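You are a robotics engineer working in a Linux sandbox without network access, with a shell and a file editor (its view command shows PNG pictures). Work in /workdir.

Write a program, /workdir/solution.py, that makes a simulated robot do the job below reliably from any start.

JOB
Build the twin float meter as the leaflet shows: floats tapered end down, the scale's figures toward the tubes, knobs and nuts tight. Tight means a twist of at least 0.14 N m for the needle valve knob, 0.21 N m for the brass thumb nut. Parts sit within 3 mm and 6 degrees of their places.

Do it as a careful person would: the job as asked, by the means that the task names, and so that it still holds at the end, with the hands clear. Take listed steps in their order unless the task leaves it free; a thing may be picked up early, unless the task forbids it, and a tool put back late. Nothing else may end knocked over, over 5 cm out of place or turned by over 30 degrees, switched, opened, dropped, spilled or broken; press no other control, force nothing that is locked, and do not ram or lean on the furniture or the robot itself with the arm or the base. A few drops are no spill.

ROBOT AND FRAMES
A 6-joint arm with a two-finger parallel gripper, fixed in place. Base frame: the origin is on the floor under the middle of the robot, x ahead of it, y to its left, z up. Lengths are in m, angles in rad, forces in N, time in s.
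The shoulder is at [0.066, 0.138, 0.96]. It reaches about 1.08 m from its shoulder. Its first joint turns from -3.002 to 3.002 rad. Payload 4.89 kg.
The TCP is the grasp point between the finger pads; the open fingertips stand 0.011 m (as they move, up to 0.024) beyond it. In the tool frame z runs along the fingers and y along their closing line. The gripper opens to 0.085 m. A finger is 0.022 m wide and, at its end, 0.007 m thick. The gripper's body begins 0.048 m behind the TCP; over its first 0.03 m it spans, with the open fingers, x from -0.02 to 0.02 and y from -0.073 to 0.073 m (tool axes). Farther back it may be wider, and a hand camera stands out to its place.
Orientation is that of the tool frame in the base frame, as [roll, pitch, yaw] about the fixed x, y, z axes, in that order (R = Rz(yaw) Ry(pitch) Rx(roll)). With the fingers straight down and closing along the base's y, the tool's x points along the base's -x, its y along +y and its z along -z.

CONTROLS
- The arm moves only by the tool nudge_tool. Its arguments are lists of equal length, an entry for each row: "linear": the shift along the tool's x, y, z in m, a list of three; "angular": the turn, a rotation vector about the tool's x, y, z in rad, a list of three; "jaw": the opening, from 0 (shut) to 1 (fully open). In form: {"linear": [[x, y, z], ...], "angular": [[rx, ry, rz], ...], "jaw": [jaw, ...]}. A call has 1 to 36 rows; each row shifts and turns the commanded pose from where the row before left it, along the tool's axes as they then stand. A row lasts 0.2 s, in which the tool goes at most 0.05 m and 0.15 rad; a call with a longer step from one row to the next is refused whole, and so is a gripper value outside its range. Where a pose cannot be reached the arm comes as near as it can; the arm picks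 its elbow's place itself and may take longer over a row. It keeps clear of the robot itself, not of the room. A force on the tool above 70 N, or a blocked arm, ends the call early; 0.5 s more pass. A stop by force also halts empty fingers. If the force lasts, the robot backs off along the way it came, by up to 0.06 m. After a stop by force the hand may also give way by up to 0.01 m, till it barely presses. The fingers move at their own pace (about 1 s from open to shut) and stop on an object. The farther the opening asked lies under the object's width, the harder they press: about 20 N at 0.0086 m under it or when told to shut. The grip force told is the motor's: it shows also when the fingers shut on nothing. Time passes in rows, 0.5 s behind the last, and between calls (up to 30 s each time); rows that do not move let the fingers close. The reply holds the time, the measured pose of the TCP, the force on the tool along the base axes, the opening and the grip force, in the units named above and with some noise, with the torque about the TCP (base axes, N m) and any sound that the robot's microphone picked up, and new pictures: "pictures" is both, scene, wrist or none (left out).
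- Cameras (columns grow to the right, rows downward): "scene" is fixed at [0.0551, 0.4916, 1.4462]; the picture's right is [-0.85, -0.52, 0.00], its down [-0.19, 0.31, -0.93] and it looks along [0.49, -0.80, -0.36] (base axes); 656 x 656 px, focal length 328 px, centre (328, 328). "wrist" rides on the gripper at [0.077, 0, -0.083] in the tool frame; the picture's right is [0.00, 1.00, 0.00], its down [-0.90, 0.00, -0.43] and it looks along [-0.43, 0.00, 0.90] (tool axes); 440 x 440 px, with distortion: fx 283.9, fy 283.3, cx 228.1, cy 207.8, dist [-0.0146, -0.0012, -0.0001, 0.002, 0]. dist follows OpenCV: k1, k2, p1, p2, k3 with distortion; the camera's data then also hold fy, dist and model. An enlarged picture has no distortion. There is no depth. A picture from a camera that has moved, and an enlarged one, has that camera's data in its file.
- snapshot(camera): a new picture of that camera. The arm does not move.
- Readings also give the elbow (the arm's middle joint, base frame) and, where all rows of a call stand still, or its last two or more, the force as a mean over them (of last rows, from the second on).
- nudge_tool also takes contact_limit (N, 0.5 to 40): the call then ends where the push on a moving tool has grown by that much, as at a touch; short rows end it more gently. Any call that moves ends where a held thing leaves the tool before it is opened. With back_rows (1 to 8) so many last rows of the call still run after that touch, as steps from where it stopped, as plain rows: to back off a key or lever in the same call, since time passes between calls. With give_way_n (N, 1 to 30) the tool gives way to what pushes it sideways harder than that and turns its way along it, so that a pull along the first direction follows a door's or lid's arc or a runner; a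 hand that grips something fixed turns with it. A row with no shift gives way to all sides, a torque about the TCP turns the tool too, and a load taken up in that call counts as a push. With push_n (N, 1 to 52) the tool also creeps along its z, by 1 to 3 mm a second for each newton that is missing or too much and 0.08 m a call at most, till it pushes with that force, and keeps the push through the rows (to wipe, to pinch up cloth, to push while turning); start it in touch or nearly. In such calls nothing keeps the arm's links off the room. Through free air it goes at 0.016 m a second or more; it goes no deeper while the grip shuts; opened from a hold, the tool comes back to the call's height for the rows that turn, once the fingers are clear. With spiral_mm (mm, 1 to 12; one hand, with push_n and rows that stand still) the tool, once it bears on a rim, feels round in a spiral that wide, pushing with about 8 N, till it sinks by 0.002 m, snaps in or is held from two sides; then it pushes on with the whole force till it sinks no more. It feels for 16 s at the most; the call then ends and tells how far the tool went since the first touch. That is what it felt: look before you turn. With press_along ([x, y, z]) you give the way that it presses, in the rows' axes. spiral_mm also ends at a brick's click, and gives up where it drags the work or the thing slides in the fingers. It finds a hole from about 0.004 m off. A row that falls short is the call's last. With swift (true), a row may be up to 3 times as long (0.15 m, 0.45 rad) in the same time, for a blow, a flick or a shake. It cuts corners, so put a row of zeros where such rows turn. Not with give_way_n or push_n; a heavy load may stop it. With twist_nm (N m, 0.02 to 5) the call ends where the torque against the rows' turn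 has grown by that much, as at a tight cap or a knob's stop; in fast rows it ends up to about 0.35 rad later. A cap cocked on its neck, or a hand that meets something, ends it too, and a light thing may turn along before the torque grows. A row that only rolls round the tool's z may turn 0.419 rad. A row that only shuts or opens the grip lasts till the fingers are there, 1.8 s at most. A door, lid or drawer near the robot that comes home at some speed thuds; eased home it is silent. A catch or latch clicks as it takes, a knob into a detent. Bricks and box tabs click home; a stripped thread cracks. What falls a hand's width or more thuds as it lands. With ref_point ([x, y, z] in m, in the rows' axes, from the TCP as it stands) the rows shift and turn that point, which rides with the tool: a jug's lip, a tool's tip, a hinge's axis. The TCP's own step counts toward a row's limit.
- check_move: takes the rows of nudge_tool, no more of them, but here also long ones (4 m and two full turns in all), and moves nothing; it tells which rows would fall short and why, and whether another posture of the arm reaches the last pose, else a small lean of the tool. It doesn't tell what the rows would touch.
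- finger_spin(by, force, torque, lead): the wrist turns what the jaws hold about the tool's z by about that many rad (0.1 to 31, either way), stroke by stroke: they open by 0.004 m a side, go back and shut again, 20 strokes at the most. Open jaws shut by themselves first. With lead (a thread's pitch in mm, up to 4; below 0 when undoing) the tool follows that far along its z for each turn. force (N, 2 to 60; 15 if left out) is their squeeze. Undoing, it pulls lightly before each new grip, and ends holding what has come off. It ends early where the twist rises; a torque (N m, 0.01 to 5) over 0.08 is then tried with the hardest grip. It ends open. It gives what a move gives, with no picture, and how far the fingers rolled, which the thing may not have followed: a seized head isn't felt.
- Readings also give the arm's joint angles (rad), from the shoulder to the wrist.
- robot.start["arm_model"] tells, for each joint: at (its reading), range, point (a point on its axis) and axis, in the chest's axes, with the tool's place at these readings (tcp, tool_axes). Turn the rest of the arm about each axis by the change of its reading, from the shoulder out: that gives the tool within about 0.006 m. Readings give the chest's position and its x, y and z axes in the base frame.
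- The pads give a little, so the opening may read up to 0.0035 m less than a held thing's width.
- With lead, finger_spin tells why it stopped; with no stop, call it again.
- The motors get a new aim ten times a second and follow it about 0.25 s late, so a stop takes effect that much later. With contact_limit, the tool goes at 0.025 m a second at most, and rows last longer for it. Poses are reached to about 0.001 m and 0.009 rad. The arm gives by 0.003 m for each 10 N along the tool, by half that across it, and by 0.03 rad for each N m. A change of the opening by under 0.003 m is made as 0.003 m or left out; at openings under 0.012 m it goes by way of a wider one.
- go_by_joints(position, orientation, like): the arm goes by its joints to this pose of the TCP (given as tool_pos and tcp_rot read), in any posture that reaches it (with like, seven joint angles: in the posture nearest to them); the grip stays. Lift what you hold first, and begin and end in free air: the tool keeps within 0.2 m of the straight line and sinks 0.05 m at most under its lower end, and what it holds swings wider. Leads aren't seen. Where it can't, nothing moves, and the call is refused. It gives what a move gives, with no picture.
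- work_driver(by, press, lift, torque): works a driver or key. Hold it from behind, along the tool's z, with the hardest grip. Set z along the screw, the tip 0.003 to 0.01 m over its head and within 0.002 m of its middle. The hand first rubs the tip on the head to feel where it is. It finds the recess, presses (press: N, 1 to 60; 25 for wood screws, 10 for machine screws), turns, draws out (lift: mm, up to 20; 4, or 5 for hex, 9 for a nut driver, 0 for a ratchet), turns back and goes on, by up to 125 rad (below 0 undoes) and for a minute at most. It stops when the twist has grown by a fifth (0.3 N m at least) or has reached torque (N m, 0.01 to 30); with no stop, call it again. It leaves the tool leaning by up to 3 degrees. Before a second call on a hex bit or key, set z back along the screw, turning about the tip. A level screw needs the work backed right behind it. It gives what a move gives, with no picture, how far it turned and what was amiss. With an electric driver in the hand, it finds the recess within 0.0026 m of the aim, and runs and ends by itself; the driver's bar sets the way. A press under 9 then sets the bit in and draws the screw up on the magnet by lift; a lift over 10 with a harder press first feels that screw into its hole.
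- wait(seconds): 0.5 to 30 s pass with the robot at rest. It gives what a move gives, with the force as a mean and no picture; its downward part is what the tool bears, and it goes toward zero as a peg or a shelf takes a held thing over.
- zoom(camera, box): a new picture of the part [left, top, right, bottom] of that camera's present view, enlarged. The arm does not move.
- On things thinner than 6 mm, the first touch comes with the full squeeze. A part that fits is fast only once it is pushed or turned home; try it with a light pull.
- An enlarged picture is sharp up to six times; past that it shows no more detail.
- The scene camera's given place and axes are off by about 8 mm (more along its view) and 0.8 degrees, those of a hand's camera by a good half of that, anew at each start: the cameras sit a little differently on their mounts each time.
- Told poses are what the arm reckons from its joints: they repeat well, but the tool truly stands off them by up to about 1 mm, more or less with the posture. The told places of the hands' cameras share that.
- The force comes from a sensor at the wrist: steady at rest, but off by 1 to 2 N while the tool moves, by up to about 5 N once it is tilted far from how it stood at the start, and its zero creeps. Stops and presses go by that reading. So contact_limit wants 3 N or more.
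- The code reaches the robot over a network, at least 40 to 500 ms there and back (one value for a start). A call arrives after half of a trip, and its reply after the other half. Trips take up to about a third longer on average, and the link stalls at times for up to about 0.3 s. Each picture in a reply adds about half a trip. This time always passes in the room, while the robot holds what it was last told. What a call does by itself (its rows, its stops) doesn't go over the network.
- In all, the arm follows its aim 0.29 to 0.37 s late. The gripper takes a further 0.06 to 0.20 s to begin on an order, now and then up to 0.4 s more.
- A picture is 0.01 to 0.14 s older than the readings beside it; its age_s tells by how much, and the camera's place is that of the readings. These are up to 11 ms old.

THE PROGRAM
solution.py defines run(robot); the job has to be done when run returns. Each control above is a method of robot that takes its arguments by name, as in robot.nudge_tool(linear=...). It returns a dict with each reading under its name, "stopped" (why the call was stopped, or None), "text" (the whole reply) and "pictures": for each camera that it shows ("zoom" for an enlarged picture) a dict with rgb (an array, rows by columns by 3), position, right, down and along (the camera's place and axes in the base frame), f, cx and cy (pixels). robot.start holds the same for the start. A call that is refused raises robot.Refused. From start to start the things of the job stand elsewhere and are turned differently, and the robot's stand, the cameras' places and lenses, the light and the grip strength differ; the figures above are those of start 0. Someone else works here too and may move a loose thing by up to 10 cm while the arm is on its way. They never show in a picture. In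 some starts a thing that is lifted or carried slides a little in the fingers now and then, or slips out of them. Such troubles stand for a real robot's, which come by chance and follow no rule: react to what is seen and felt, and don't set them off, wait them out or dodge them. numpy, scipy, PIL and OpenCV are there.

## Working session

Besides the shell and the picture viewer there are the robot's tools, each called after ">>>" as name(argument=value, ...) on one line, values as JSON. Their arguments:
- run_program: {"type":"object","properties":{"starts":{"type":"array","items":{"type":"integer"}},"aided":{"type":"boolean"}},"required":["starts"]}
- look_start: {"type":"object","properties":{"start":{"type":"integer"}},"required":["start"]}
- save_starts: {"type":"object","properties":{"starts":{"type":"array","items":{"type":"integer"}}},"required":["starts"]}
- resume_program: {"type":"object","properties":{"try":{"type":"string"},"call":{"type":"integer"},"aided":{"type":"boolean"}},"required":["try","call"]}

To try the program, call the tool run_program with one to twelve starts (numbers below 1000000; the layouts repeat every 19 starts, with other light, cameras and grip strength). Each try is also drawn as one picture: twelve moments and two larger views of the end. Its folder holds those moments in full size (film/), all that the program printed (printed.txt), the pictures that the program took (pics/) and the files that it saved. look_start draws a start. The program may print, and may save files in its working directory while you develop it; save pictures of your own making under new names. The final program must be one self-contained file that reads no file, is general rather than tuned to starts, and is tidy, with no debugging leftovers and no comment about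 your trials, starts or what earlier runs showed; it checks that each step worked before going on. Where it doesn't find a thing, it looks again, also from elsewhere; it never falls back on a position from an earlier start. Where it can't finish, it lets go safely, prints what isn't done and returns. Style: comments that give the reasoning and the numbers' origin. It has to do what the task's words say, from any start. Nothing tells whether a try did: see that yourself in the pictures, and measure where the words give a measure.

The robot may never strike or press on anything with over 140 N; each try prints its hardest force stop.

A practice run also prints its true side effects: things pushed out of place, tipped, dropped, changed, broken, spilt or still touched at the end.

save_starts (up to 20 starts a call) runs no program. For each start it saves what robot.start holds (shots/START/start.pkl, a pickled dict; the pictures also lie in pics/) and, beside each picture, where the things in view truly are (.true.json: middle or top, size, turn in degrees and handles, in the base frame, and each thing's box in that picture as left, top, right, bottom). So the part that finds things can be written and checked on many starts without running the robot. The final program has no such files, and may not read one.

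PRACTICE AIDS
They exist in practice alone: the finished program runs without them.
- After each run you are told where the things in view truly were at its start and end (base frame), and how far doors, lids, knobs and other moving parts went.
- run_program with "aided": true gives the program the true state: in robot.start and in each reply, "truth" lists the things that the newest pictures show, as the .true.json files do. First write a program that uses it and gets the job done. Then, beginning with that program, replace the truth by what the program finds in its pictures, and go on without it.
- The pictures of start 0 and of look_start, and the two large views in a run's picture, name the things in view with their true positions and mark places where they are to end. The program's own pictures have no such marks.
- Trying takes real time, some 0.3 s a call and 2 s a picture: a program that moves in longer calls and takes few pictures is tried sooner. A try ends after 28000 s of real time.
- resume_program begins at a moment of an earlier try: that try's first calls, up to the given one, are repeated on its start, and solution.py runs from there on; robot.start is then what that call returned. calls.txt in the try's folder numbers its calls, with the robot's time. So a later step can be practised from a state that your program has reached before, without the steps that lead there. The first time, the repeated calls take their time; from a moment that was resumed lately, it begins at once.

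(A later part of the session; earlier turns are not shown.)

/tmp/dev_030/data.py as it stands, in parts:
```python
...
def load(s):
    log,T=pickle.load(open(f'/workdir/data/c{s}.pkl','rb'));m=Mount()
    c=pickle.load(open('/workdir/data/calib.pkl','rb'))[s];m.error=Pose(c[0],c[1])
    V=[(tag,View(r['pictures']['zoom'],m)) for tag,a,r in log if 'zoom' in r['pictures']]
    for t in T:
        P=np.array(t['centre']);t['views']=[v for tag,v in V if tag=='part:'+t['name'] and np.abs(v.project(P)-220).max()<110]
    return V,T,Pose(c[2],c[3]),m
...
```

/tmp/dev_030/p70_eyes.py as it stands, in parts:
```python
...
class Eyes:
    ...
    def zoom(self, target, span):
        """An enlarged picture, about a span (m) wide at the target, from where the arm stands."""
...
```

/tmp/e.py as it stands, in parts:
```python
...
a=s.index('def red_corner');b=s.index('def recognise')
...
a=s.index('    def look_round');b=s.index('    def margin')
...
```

View /workdir/pics/a.png

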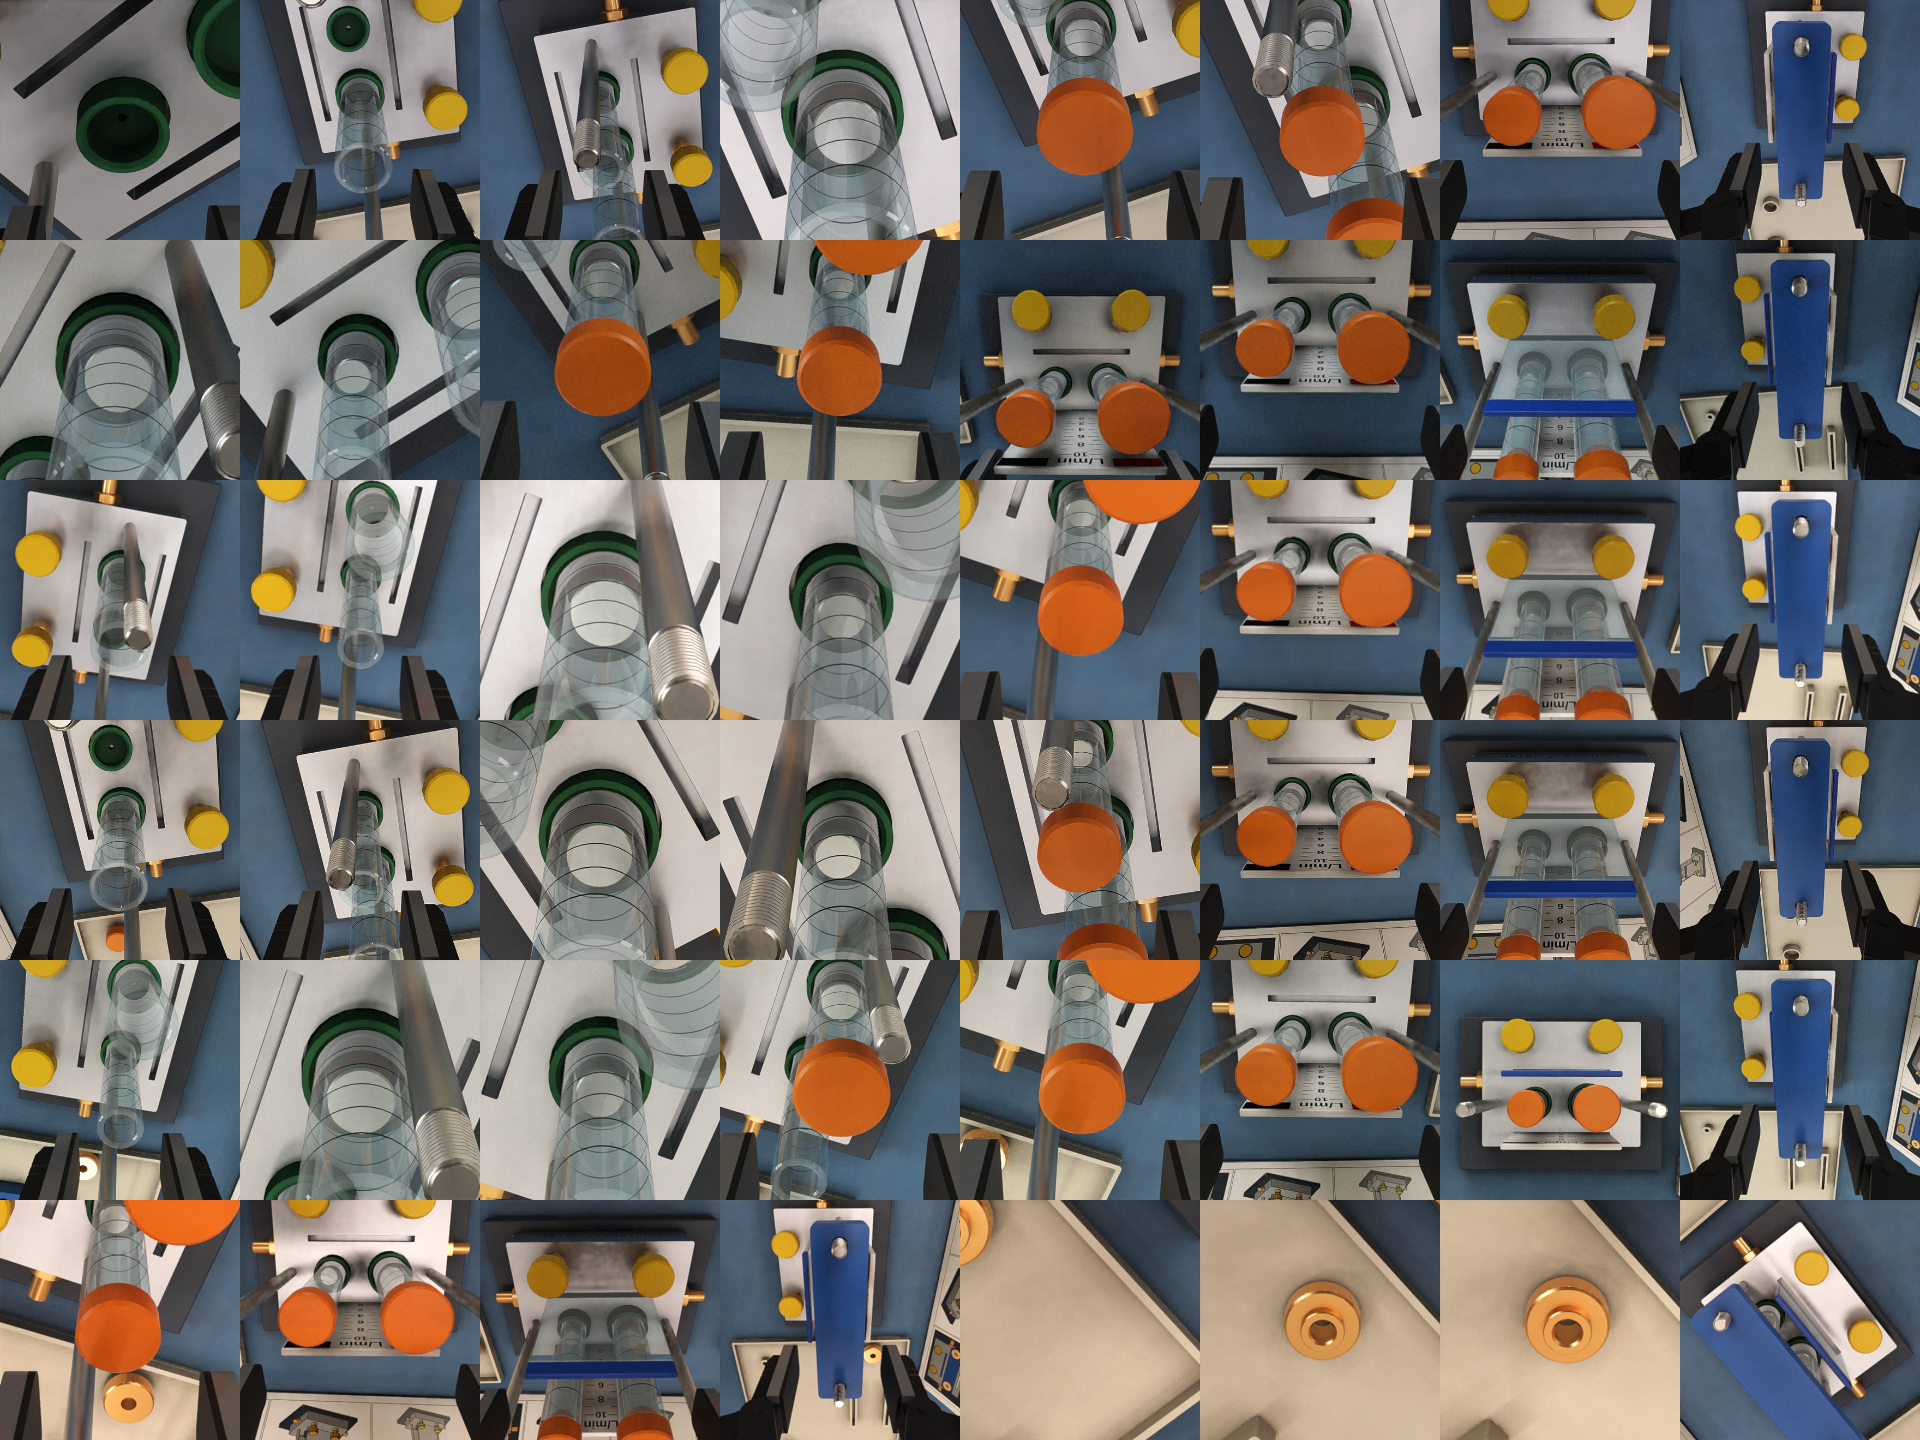

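>>> run_program(starts=[1046,1047,1048,1049])

```text
start 1046: the program ran to its end; ended at 2185 s after 867 calls; force stops 0; side effects: none; picture: runs/031_start1046/film.png
truly, at the start (base frame, m): wide tube bush middle [0.787, -0.047, 0.753], turned -60.0 degrees; wide sight tube middle [0.68, -0.129, 0.794], turned 157.0 degrees; wide float stop middle [0.917, -0.095, 0.75], turned -142.0 degrees; narrow tube bush middle [0.628, -0.022, 0.749], turned 92.0 degrees; narrow sight tube middle [0.77, -0.215, 0.794], turned -133.0 degrees; narrow float stop middle [0.719, -0.252, 0.754], turned -57.0 degrees; scale plate middle [0.458, -0.565, 0.796], turned -137.0 degrees; splash guard middle [0.419, -0.524, 0.796], turned -137.0 degrees; head block middle [0.404, -0.422, 0.752], turned -47.0 degrees; needle valve knob middle [0.443, -0.359, 0.755], turned 78.0 degrees; brass thumb nut middle [0.393, -0.3, 0.75], turned 123.0 degrees; needle valve knob middle [0.289, -0.585, 0.755], turned 146.0 degrees; brass thumb nut middle [0.319, -0.4, 0.751], turned 135.0 degrees; frame parts tray middle [0.386, -0.489, 0.75], turned -137.0 degrees; float meter base middle [0.598, -0.336, 0.832], turned -135.0 degrees; float meter leaflet middle [0.761, -0.504, 0.873], turned -139.0 degrees
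truly, at the end (base frame, m): wide tube bush middle [0.618, -0.326, 0.781], turned 174.0 degrees; wide sight tube middle [0.618, -0.325, 0.83], turned -140.0 degrees; narrow tube bush middle [0.588, -0.357, 0.781], turned 127.0 degrees; narrow sight tube middle [0.587, -0.358, 0.83], turned -71.0 degrees; scale plate middle [0.621, -0.36, 0.816], turned -135.0 degrees; splash guard middle [0.584, -0.323, 0.816], turned -135.0 degrees; head block middle [0.602, -0.342, 0.9], turned 45.0 degrees; needle valve knob middle [0.589, -0.28, 0.796], turned 70.0 degrees; brass thumb nut middle [0.641, -0.303, 0.915], turned -89.0 degrees; needle valve knob middle [0.541, -0.328, 0.796], turned -156.0 degrees; brass thumb nut middle [0.565, -0.38, 0.915], turned 149.0 degrees; float meter base middle [0.597, -0.336, 0.832], turned -135.0 degrees; float meter leaflet middle [0.761, -0.504, 0.873], turned -139.0 degrees; tube parts tray middle [0.736, -0.128, 0.748], turned -133.0 degrees; frame parts tray middle [0.389, -0.493, 0.75], turned -137.0 degrees
needle valve knob: tight, at 0.22 N m
needle valve knob: in place
needle valve knob: tight, at 0.22 N m
needle valve knob: in place
wide tube bush: in place
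narrow tube bush: in place
wide sight tube: in place
narrow sight tube: in place
wide float: in place
narrow float: in place
wide float stop: in place
narrow float stop: in place
scale plate: in place
splash guard: in place
head block: in place
brass thumb nut: the arm was stopped on its way: stopped in row 13: the held thing left the tool; the commanded pose is now the measured one
brass thumb nut: it slipped out of the fingers
brass thumb nut: the arm was stopped on its way: stopped in row 20: the held thing left the tool; the commanded pose is now the measured one
brass thumb nut: in place
brass thumb nut: in place
brass thumb nut: tight, at 0.30 N m
brass thumb nut: tight, at 0.33 N m
brass thumb nut: tight, at 0.33 N m
The meter is built.

start 1047: the program ran to its end; ended at 1952 s after 789 calls; force stops 0; side effects: none; picture: runs/031_start1047/film.png
truly, at the start (base frame, m): wide tube bush middle [0.664, -0.258, 0.753], turned 81.0 degrees; wide sight tube middle [0.828, -0.076, 0.79], turned 134.0 degrees; wide float middle [0.617, -0.19, 0.755], turned -134.0 degrees; wide float stop middle [0.481, -0.125, 0.75], turned -42.0 degrees; narrow tube bush middle [0.865, -0.126, 0.749], turned 31.0 degrees; narrow sight tube middle [0.701, -0.203, 0.794], turned -135.0 degrees; narrow float middle [0.609, -0.243, 0.751], turned 116.0 degrees; narrow float stop middle [0.67, -0.168, 0.754], turned -32.0 degrees; scale plate middle [0.393, -0.548, 0.796], turned -135.0 degrees; splash guard middle [0.353, -0.508, 0.796], turned -135.0 degrees; head block middle [0.334, -0.409, 0.752], turned 74.0 degrees; needle valve knob middle [0.416, -0.442, 0.759], turned -8.0 degrees; brass thumb nut middle [0.172, -0.423, 0.75], turned 17.0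 degrees; needle valve knob middle [0.243, -0.604, 0.753], turned -48.0 degrees; brass thumb nut middle [0.249, -0.331, 0.748], turned -134.0 degrees; tube parts tray middle [0.67, -0.115, 0.748], turned -135.0 degrees
truly, at the end (base frame, m): wide tube bush middle [0.548, -0.326, 0.781], turned 127.0 degrees; wide sight tube middle [0.548, -0.325, 0.83], turned 27.0 degrees; wide float middle [0.548, -0.325, 0.791], turned 132.0 degrees; narrow tube bush middle [0.518, -0.358, 0.781], turned 43.0 degrees; narrow sight tube middle [0.517, -0.358, 0.83], turned 133.0 degrees; narrow float middle [0.518, -0.357, 0.791], turned 119.0 degrees; scale plate middle [0.551, -0.361, 0.816], turned -135.0 degrees; splash guard middle [0.515, -0.324, 0.816], turned -135.0 degrees; head block middle [0.533, -0.343, 0.9], turned 45.0 degrees; needle valve knob middle [0.519, -0.28, 0.796], turned 25.0 degrees; brass thumb nut middle [0.495, -0.38, 0.915], turned -155.0 degrees; needle valve knob middle [0.471, -0.328, 0.796], turned 137.0 degrees; brass thumb nut middle [0.571, -0.304, 0.916], turned -67.0 degrees; float meter base middle [0.527, -0.336, 0.832], turned -135.0 degrees; float meter leaflet middle [0.7, -0.501, 0.873], turned -141.0 degrees; frame parts tray middle [0.32, -0.474, 0.75], turned -135.0 degrees
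needle valve knob: tight, at 0.20 N m
needle valve knob: in place
needle valve knob: it doesn't go into its place
needle valve knob: tight, at 0.20 N m
needle valve knob: in place
wide tube bush: in place
narrow tube bush: in place
wide sight tube: in place
narrow sight tube: in place
wide float: in place
narrow float: in place
wide float stop: in place
narrow float stop: in place
scale plate: in place
splash guard: in place
head block: in place
brass thumb nut: in place
brass thumb nut: in place
brass thumb nut: tight, at 0.28 N m
brass thumb nut: tight, at 0.29 N m
brass thumb nut: tight, at 0.29 N m
The meter is built.

start 1048: the program ran to its end; ended at 1753 s after 651 calls; force stops 0; side effects: none; picture: runs/031_start1048/film.png
truly, at the start (base frame, m): wide tube bush middle [0.621, -0.236, 0.753], turned 88.0 degrees; wide sight tube middle [0.702, -0.258, 0.79], turned -50.0 degrees; wide float middle [0.678, -0.152, 0.755], turned 65.0 degrees; wide float stop middle [0.513, -0.104, 0.754], turned 45.0 degrees; narrow tube bush middle [0.596, -0.106, 0.753], turned 84.0 degrees; narrow sight tube middle [0.677, -0.199, 0.794], turned -138.0 degrees; narrow float middle [0.851, -0.132, 0.751], turned 41.0 degrees; narrow float stop middle [0.826, -0.1, 0.75], turned -36.0 degrees; scale plate middle [0.39, -0.555, 0.796], turned -135.0 degrees; splash guard middle [0.35, -0.516, 0.796], turned -135.0 degrees; head block middle [0.303, -0.47, 0.752], turned -135.0 degrees; needle valve knob middle [0.467, -0.532, 0.749], turned 53.0 degrees; brass thumb nut middle [0.146, -0.434, 0.748], turned -15.0 degrees; needle valve knob middle [0.294, -0.591, 0.759], turned -47.0 degrees; brass thumb nut middle [0.409, -0.475, 0.751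], turned 71.0 degrees; frame parts tray middle [0.315, -0.482, 0.75], turned -135.0 degrees
truly, at the end (base frame, m): wide tube bush middle [0.548, -0.325, 0.781], turned -15.0 degrees; wide sight tube middle [0.547, -0.326, 0.83], turned 125.0 degrees; narrow tube bush middle [0.516, -0.357, 0.781], turned 103.0 degrees; scale plate middle [0.55, -0.36, 0.816], turned -135.0 degrees; splash guard middle [0.514, -0.323, 0.816], turned -135.0 degrees; head block middle [0.532, -0.341, 0.9], turned -135.0 degrees; needle valve knob middle [0.519, -0.28, 0.796], turned 5.0 degrees; brass thumb nut middle [0.494, -0.379, 0.915], turned -22.0 degrees; needle valve knob middle [0.471, -0.328, 0.796], turned 53.0 degrees; brass thumb nut middle [0.571, -0.303, 0.915], turned 95.0 degrees; float meter base middle [0.527, -0.336, 0.832], turned -135.0 degrees; float meter leaflet middle [0.747, -0.441, 0.873], turned -131.0 degrees; tube parts tray middle [0.65, -0.11, 0.748], turned -138.0 degrees; frame parts tray middle [0.315, -0.482, 0.75], turned -135.0 degrees
needle valve knob: it slipped out of the fingers
needle valve knob: tight, at 0.20 N m
needle valve knob: in place
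needle valve knob: tight, at 0.24 N m
needle valve knob: in place
wide tube bush: in place
narrow tube bush: in place
wide sight tube: the arm was stopped on its way: stopped in row 20: the held thing left the tool; the commanded pose is now the measured one
wide sight tube: in place
narrow sight tube: in place
wide float: in place
narrow float: in place
wide float stop: in place
narrow float stop: in place
scale plate: in place
splash guard: in place
head block: in place
brass thumb nut: in place
brass thumb nut: in place
brass thumb nut: tight, at 0.32 N m
brass thumb nut: tight, at 0.27 N m
brass thumb nut: tight, at 0.24 N m
The meter is built.

start 1049: the program ran to its end; ended at 1768 s after 637 calls; force stops 0; side effects: none; picture: runs/031_start1049/film.png
truly, at the start (base frame, m): wide tube bush middle [0.848, -0.231, 0.753], turned 89.0 degrees; wide sight tube middle [0.742, -0.119, 0.79], turned -20.0 degrees; wide float middle [0.808, -0.18, 0.755], turned 117.0 degrees; wide float stop middle [0.853, -0.009, 0.75], turned -44.0 degrees; narrow tube bush middle [0.919, -0.211, 0.753], turned 101.0 degrees; narrow sight tube middle [0.913, -0.274, 0.794], turned -135.0 degrees; narrow float middle [0.964, -0.272, 0.755], turned 22.0 degrees; narrow float stop middle [0.84, -0.362, 0.751], turned 139.0 degrees; scale plate middle [0.554, -0.613, 0.796], turned -143.0 degrees; splash guard middle [0.52, -0.569, 0.796], turned -143.0 degrees; head block middle [0.476, -0.555, 0.752], turned -147.0 degrees; needle valve knob middle [0.435, -0.502, 0.759], turned -116.0 degrees; brass thumb nut middle [0.623, -0.538, 0.751], turned 78.0 degrees; needle valve knob middle [0.496, -0.698, 0.755], turned 5.0 degrees; brass thumb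 nut middle [0.549, -0.479, 0.751], turned -43.0 degrees; tube parts tray middle [0.882, -0.186, 0.748], turned -135.0 degrees
truly, at the end (base frame, m): wide tube bush middle [0.76, -0.396, 0.781], turned 3.0 degrees; wide sight tube middle [0.76, -0.396, 0.83], turned -126.0 degrees; narrow tube bush middle [0.729, -0.428, 0.781], turned 163.0 degrees; narrow sight tube middle [0.729, -0.428, 0.83], turned 116.0 degrees; scale plate middle [0.763, -0.43, 0.816], turned -135.0 degrees; splash guard middle [0.726, -0.394, 0.816], turned -135.0 degrees; head block middle [0.745, -0.412, 0.9], turned 45.0 degrees; needle valve knob middle [0.731, -0.35, 0.796], turned -91.0 degrees; brass thumb nut middle [0.783, -0.374, 0.915], turned -53.0 degrees; needle valve knob middle [0.683, -0.399, 0.796], turned 68.0 degrees; brass thumb nut middle [0.706, -0.45, 0.915], turned -29.0 degrees; float meter base middle [0.739, -0.406, 0.832], turned -135.0 degrees; float meter leaflet middle [0.839, -0.649, 0.873], turned -130.0 degrees; tube parts tray middle [0.882, -0.186, 0.748], turned -135.0 degrees
needle valve knob: tight, at 0.19 N m
needle valve knob: in place
needle valve knob: tight, at 0.23 N m
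needle valve knob: in place
wide tube bush: in place
narrow tube bush: in place
wide sight tube: in place
narrow sight tube: the arm was stopped on its way: stopped in row 13: the held thing left the tool; the commanded pose is now the measured one
narrow sight tube: in place
wide float: in place
narrow float: in place
wide float stop: in place
narrow float stop: in place
scale plate: in place
splash guard: in place
head block: in place
brass thumb nut: in place
brass thumb nut: in place
brass thumb nut: tight, at 0.30 N m
brass thumb nut: tight, at 0.29 N m
brass thumb nut: tight, at 0.36 N m
The meter is built.
```

```bash
cd /workdir; cat > dev/verify.py <<'E'
# montage of the close-ups that a final run took of the meter after each of its later steps
import cv2,numpy as np,glob,json,sys
rows=[]
for arg in sys.argv[1:]:
    run,x,y=arg.split(':');B=np.array([float(x),float(y),0.79])
    fs=sorted(glob.glob(f'/workdir/runs/{run}/pics/*zoom.png'));seq=[]
    for f in fs:
        j=json.load(open(f[:-3]+'json'));j=j.get('camera',j) if isinstance(j.get('camera'),dict) else j
        p=np.array(j['position']);seq.append((f,np.linalg.norm((p-B)[:2])<0.17 and p[2]<1.25,j['f']))
    ends=[seq[i][0] for i in range(len(seq)) if seq[i][1] and (i+1==len(seq) or not seq[i+1][1])]
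    def share(f,lo,hi,s):
        h=cv2.cvtColor(cv2.imread(f),cv2.COLOR_BGR2HSV);return ((h[...,0]>lo)&(h[...,0]<hi)&(h[...,1]>s)&(h[...,2]>25)).mean()
    green=[f for f in ends if share(f,55,90,90)>0.002]
    pick=(green+[green[-1]]*16)[:16]
    for part in (pick[:8],pick[8:]): rows.append(np.hstack([cv2.resize(cv2.imread(f),(230,230)) for f in part]))
    print(run,[f.split('/')[-1][:3] for f in green])
cv2.imwrite('/workdir/pics/a.png',np.vstack(rows))
E
python3 dev/verify.py 031_start1046:0.597:-0.336 031_start1047:0.527:-0.336 031_start1048:0.527:-0.336 031_start1049:0.739:-0.406
```

```text
031_start1046 ['296', '315', '333', '353', '372', '390', '433', '448', '558', '599', '821']
031_start1047 ['066', '113', '124', '495', '515', '533', '552', '589', '609', '628', '652', '735', '837']
031_start1048 ['076', '118', '309', '350', '389', '407', '433', '452', '495', '578']
031_start1049 ['112', '292', '312', '332', '371', '390', '408', '428', '498', '587']
```

View /workdir/pics/a.png

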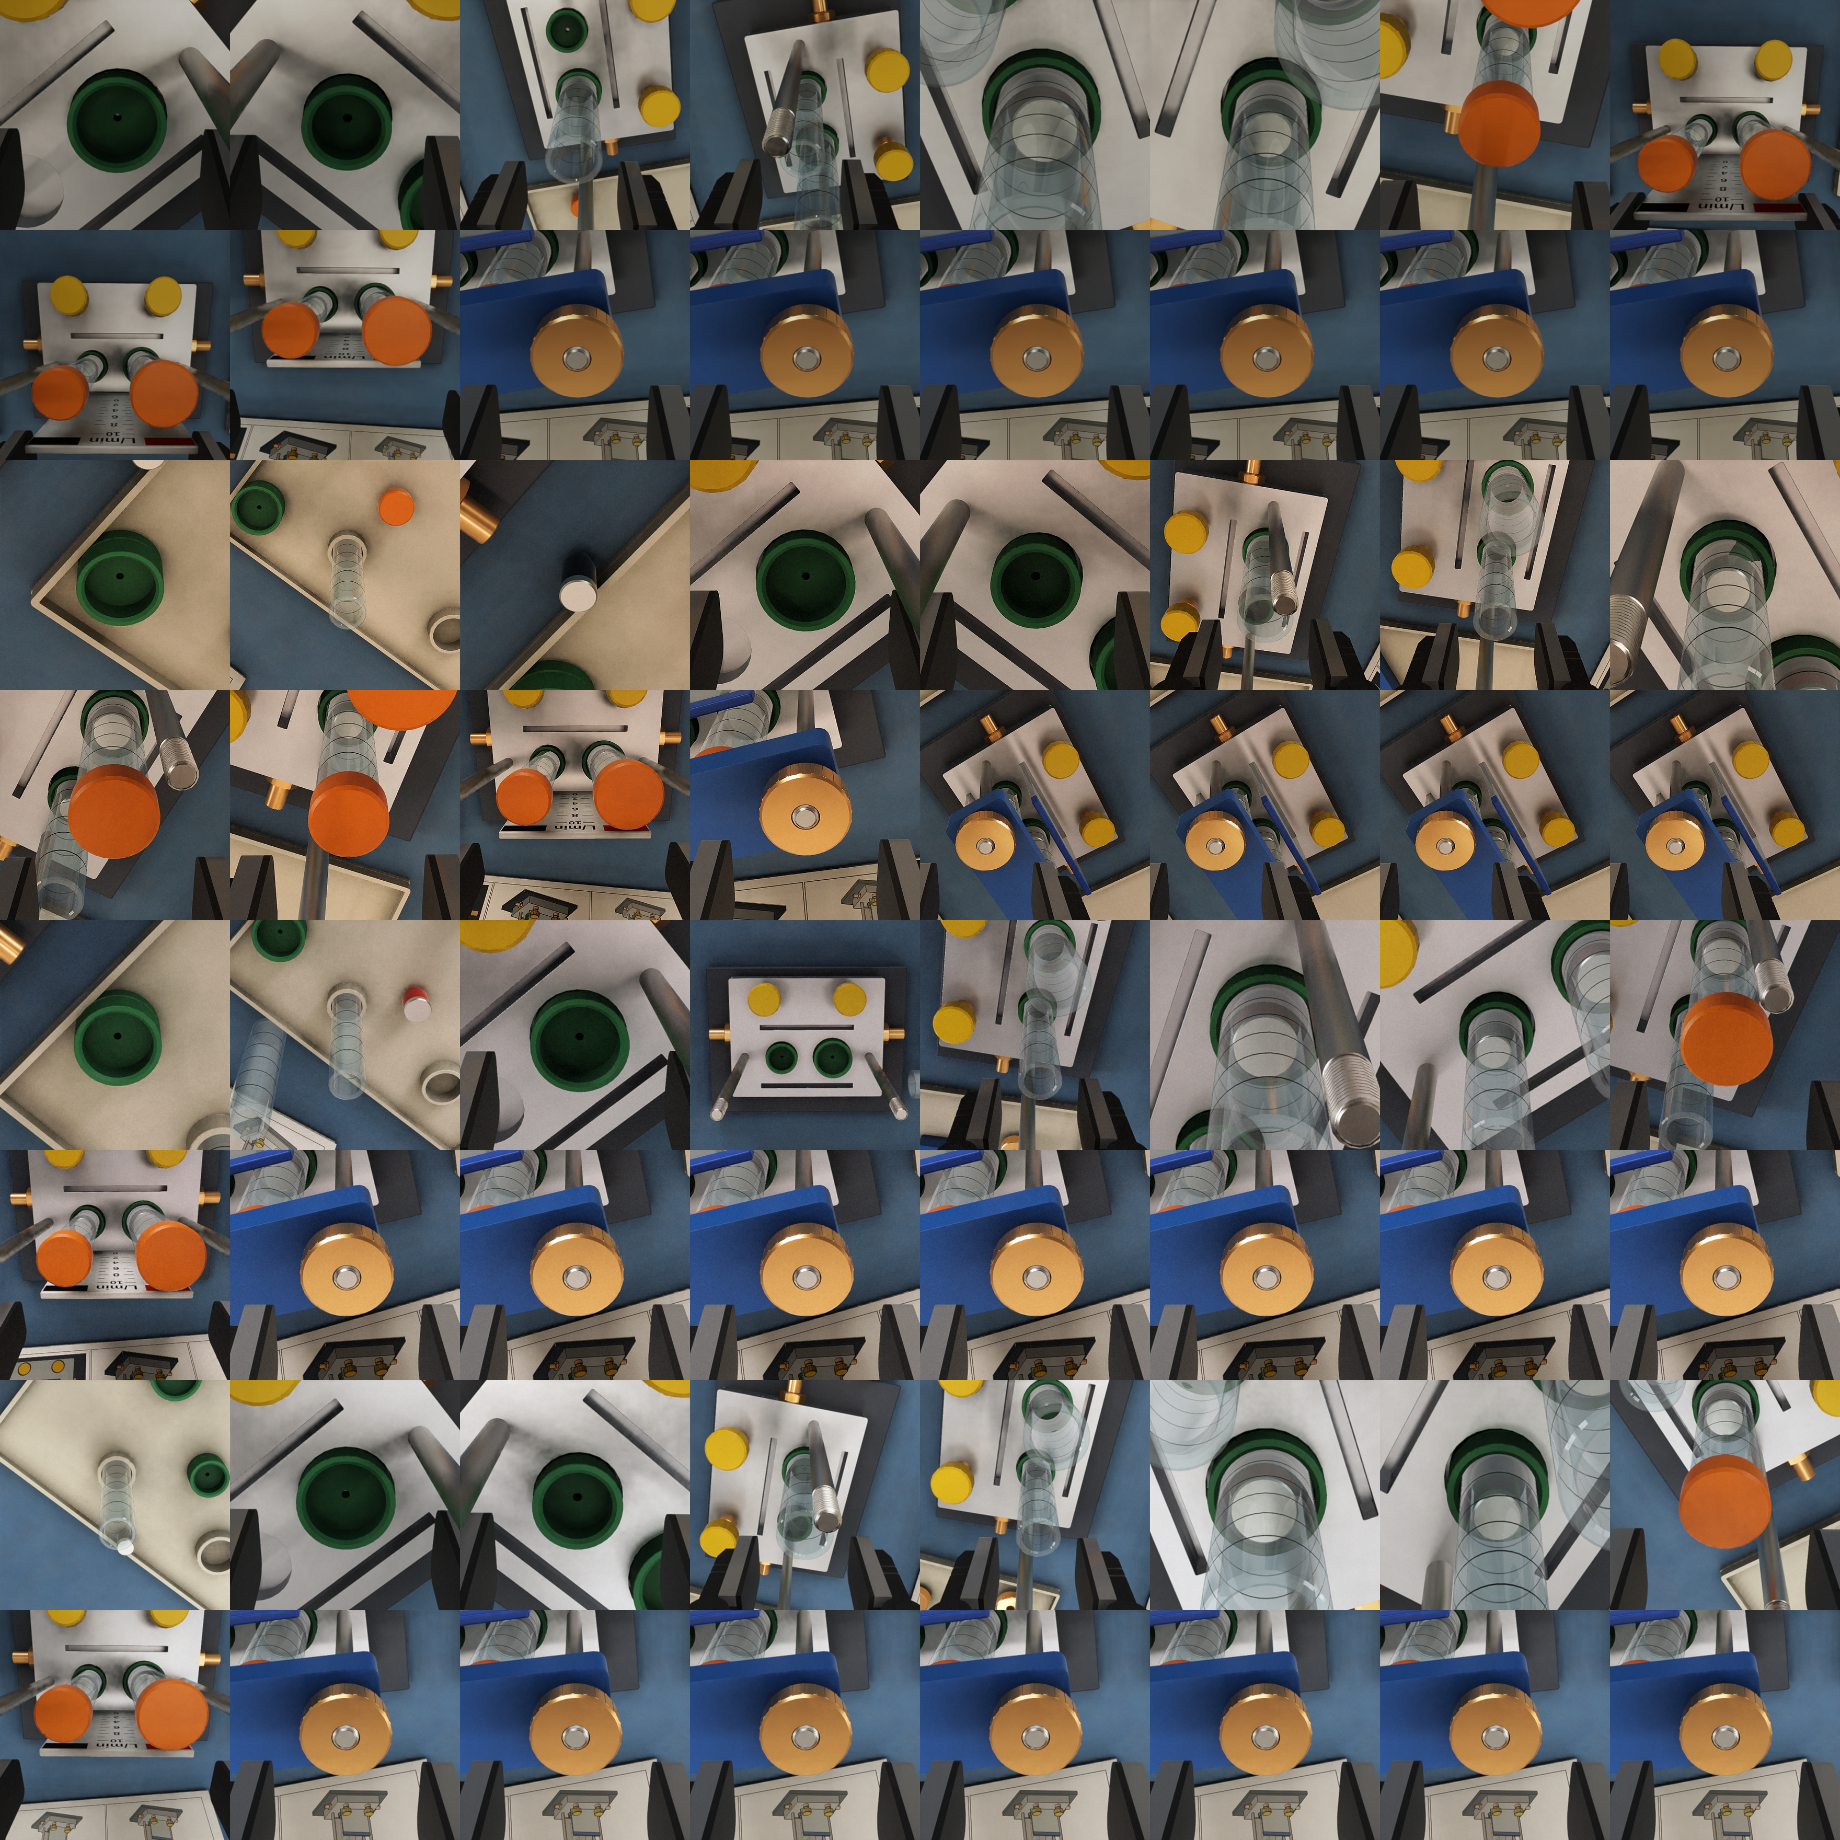

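```bash
cd /workdir; cmp solution.py runs/031_start1049/solution.py && cmp solution.py runs/030_start1040/solution.py && echo same; grep -nE "^(import|from) " solution.py; grep -nE "open\(|pickle|imwrite|imread|truth|np\.load|os\.|#D|say\(" solution.py; echo ---; grep -niE "\b(trial|tries|tried|start [0-9]|earlier run|runs? showed|practice|debug|todo|aided|layout)\b" solution.py; echo ---; sed -n 1,32p solution.py; echo; grep -hvE "in place$|tight, at|meter is built" runs/03[01]_start*/printed.txt | cut -c1-90 | sort | uniq -c; grep -h "tight, at" runs/03[01]_start*/printed.txt | sort | uniq -c | sed -n '1p;$p'; grep -h "tight, at" runs/03[01]_start*/printed.txt | sort -u
```

```text
same
15:import contextlib
16:import functools
17:import itertools
19:import cv2
20:import numpy as np
21:from scipy.optimize import least_squares, linprog
22:from scipy.spatial.transform import Rotation
---
1274:        # The fingertips alone tell what each grip costs at the least, so few have to be tried in full.
1331:    # Each entry has a turn about y, then a tilt about x (degrees), and how many headings are tried.
1448:        """Tries small turns of the part; one that stands level stays so."""
1452:                tries = [self.slide(turn(s * step * axis) @ pose.R) for s in (-1, 1)]
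1453:                votes, pose = max([(votes, pose)] + tries, key=lambda t: t[0])
1553:    """A plate may also lie or lean on other things: it is tried lying higher up, and in all poses round its top."""
1645:        tries = sorted((shadows.slide(R) for R in ways), key=lambda t: -t[0])
1646:        votes, pose = tries[0]
1649:    # Either end up is always tried, and the best few of the other attitudes that differ from each other.
1651:    for votes, pose in tries:
1960:        plan, tried = Plan(self.bench((0, 0.05, 0)), 0.6, 3 * MM), []
1981:                        np.linalg.norm(guess.middle - place) > 15 * MM for place in tried):
1983:                    tried.append(guess.middle)
2369:    def feel_in(self, home, depth, tries, beyond=3 * MM):
2372:        for offset in tries:
---
"""Builds the twin float meter in the leaflet's order, by sight and by feel.

1. The scene camera shows where the bench is. From above it the wrist camera finds the meter's
   base and is calibrated on it; then it finds the leaflet, the trays and the loose parts, first
   by their paints and then by fitting their shapes to the edges in close pictures.
2. For each part a grip is planned that suits both the way it lies and its seat. Where none does,
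   the part is set down on the way and taken anew.
3. The part is looked at again before it is taken, in the fingers and once it is in. The last
   millimetres into a seat are felt.
4. Knobs and nuts are screwed down in strokes, and tightened by the wrist's torque reading.
5. When a part has been moved, has slipped or has fallen, it is looked for anew.

Lengths are in m, but the sizes of things are written in mm. Angles are in rad.
"""
import contextlib
import functools
import itertools

import cv2
import numpy as np
from scipy.optimize import least_squares, linprog
from scipy.spatial.transform import Rotation

MM = 0.001
EX, EY, EZ = np.eye(3)


# ------------------------------------------------------------------ geometry

def unit(v):
    v = np.asarray(v, float)
    return v / np.maximum(np.linalg.norm(v, axis=-1, keepdims=True), 1e-12)

      2 brass thumb nut: it slipped out of the fingers
      1 brass thumb nut: the arm was stopped on its way: stopped in row 13: the held thing left th
      1 brass thumb nut: the arm was stopped on its way: stopped in row 20: the held thing left th
      1 brass thumb nut: the arm was stopped on its way: stopped in row 4: the held thing left the
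      1 head block: the arm was stopped on its way: stopped in row 13: the held thing left the too
      1 narrow sight tube: the arm was stopped on its way: stopped in row 13: the held thing left 
      1 needle valve knob: it doesn't go into its place
      1 needle valve knob: it isn't where it was seen
      2 needle valve knob: it slipped out of the fingers
      1 needle valve knob: the arm was stopped on its way: stopped in row 17: the held thing left 
      1 needle valve knob: the fingers shut to 0 mm
      1 wide float: the arm was stopped on its way: stopped in row 17: the held thing left the too
      1 wide sight tube: the arm was stopped on its way: stopped in row 20: the held thing left th
      3 brass thumb nut: tight, at 0.23 N m
      1 needle valve knob: tight, at 0.35 N m
brass thumb nut: tight, at 0.23 N m
brass thumb nut: tight, at 0.24 N m
brass thumb nut: tight, at 0.25 N m
brass thumb nut: tight, at 0.27 N m
brass thumb nut: tight, at 0.28 N m
brass thumb nut: tight, at 0.29 N m
brass thumb nut: tight, at 0.30 N m
brass thumb nut: tight, at 0.31 N m
brass thumb nut: tight, at 0.32 N m
brass thumb nut: tight, at 0.33 N m
brass thumb nut: tight, at 0.34 N m
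brass thumb nut: tight, at 0.36 N m
needle valve knob: tight, at 0.19 N m
needle valve knob: tight, at 0.20 N m
needle valve knob: tight, at 0.21 N m
needle valve knob: tight, at 0.22 N m
needle valve knob: tight, at 0.23 N m
needle valve knob: tight, at 0.24 N m
needle valve knob: tight, at 0.31 N m
needle valve knob: tight, at 0.35 N m
```

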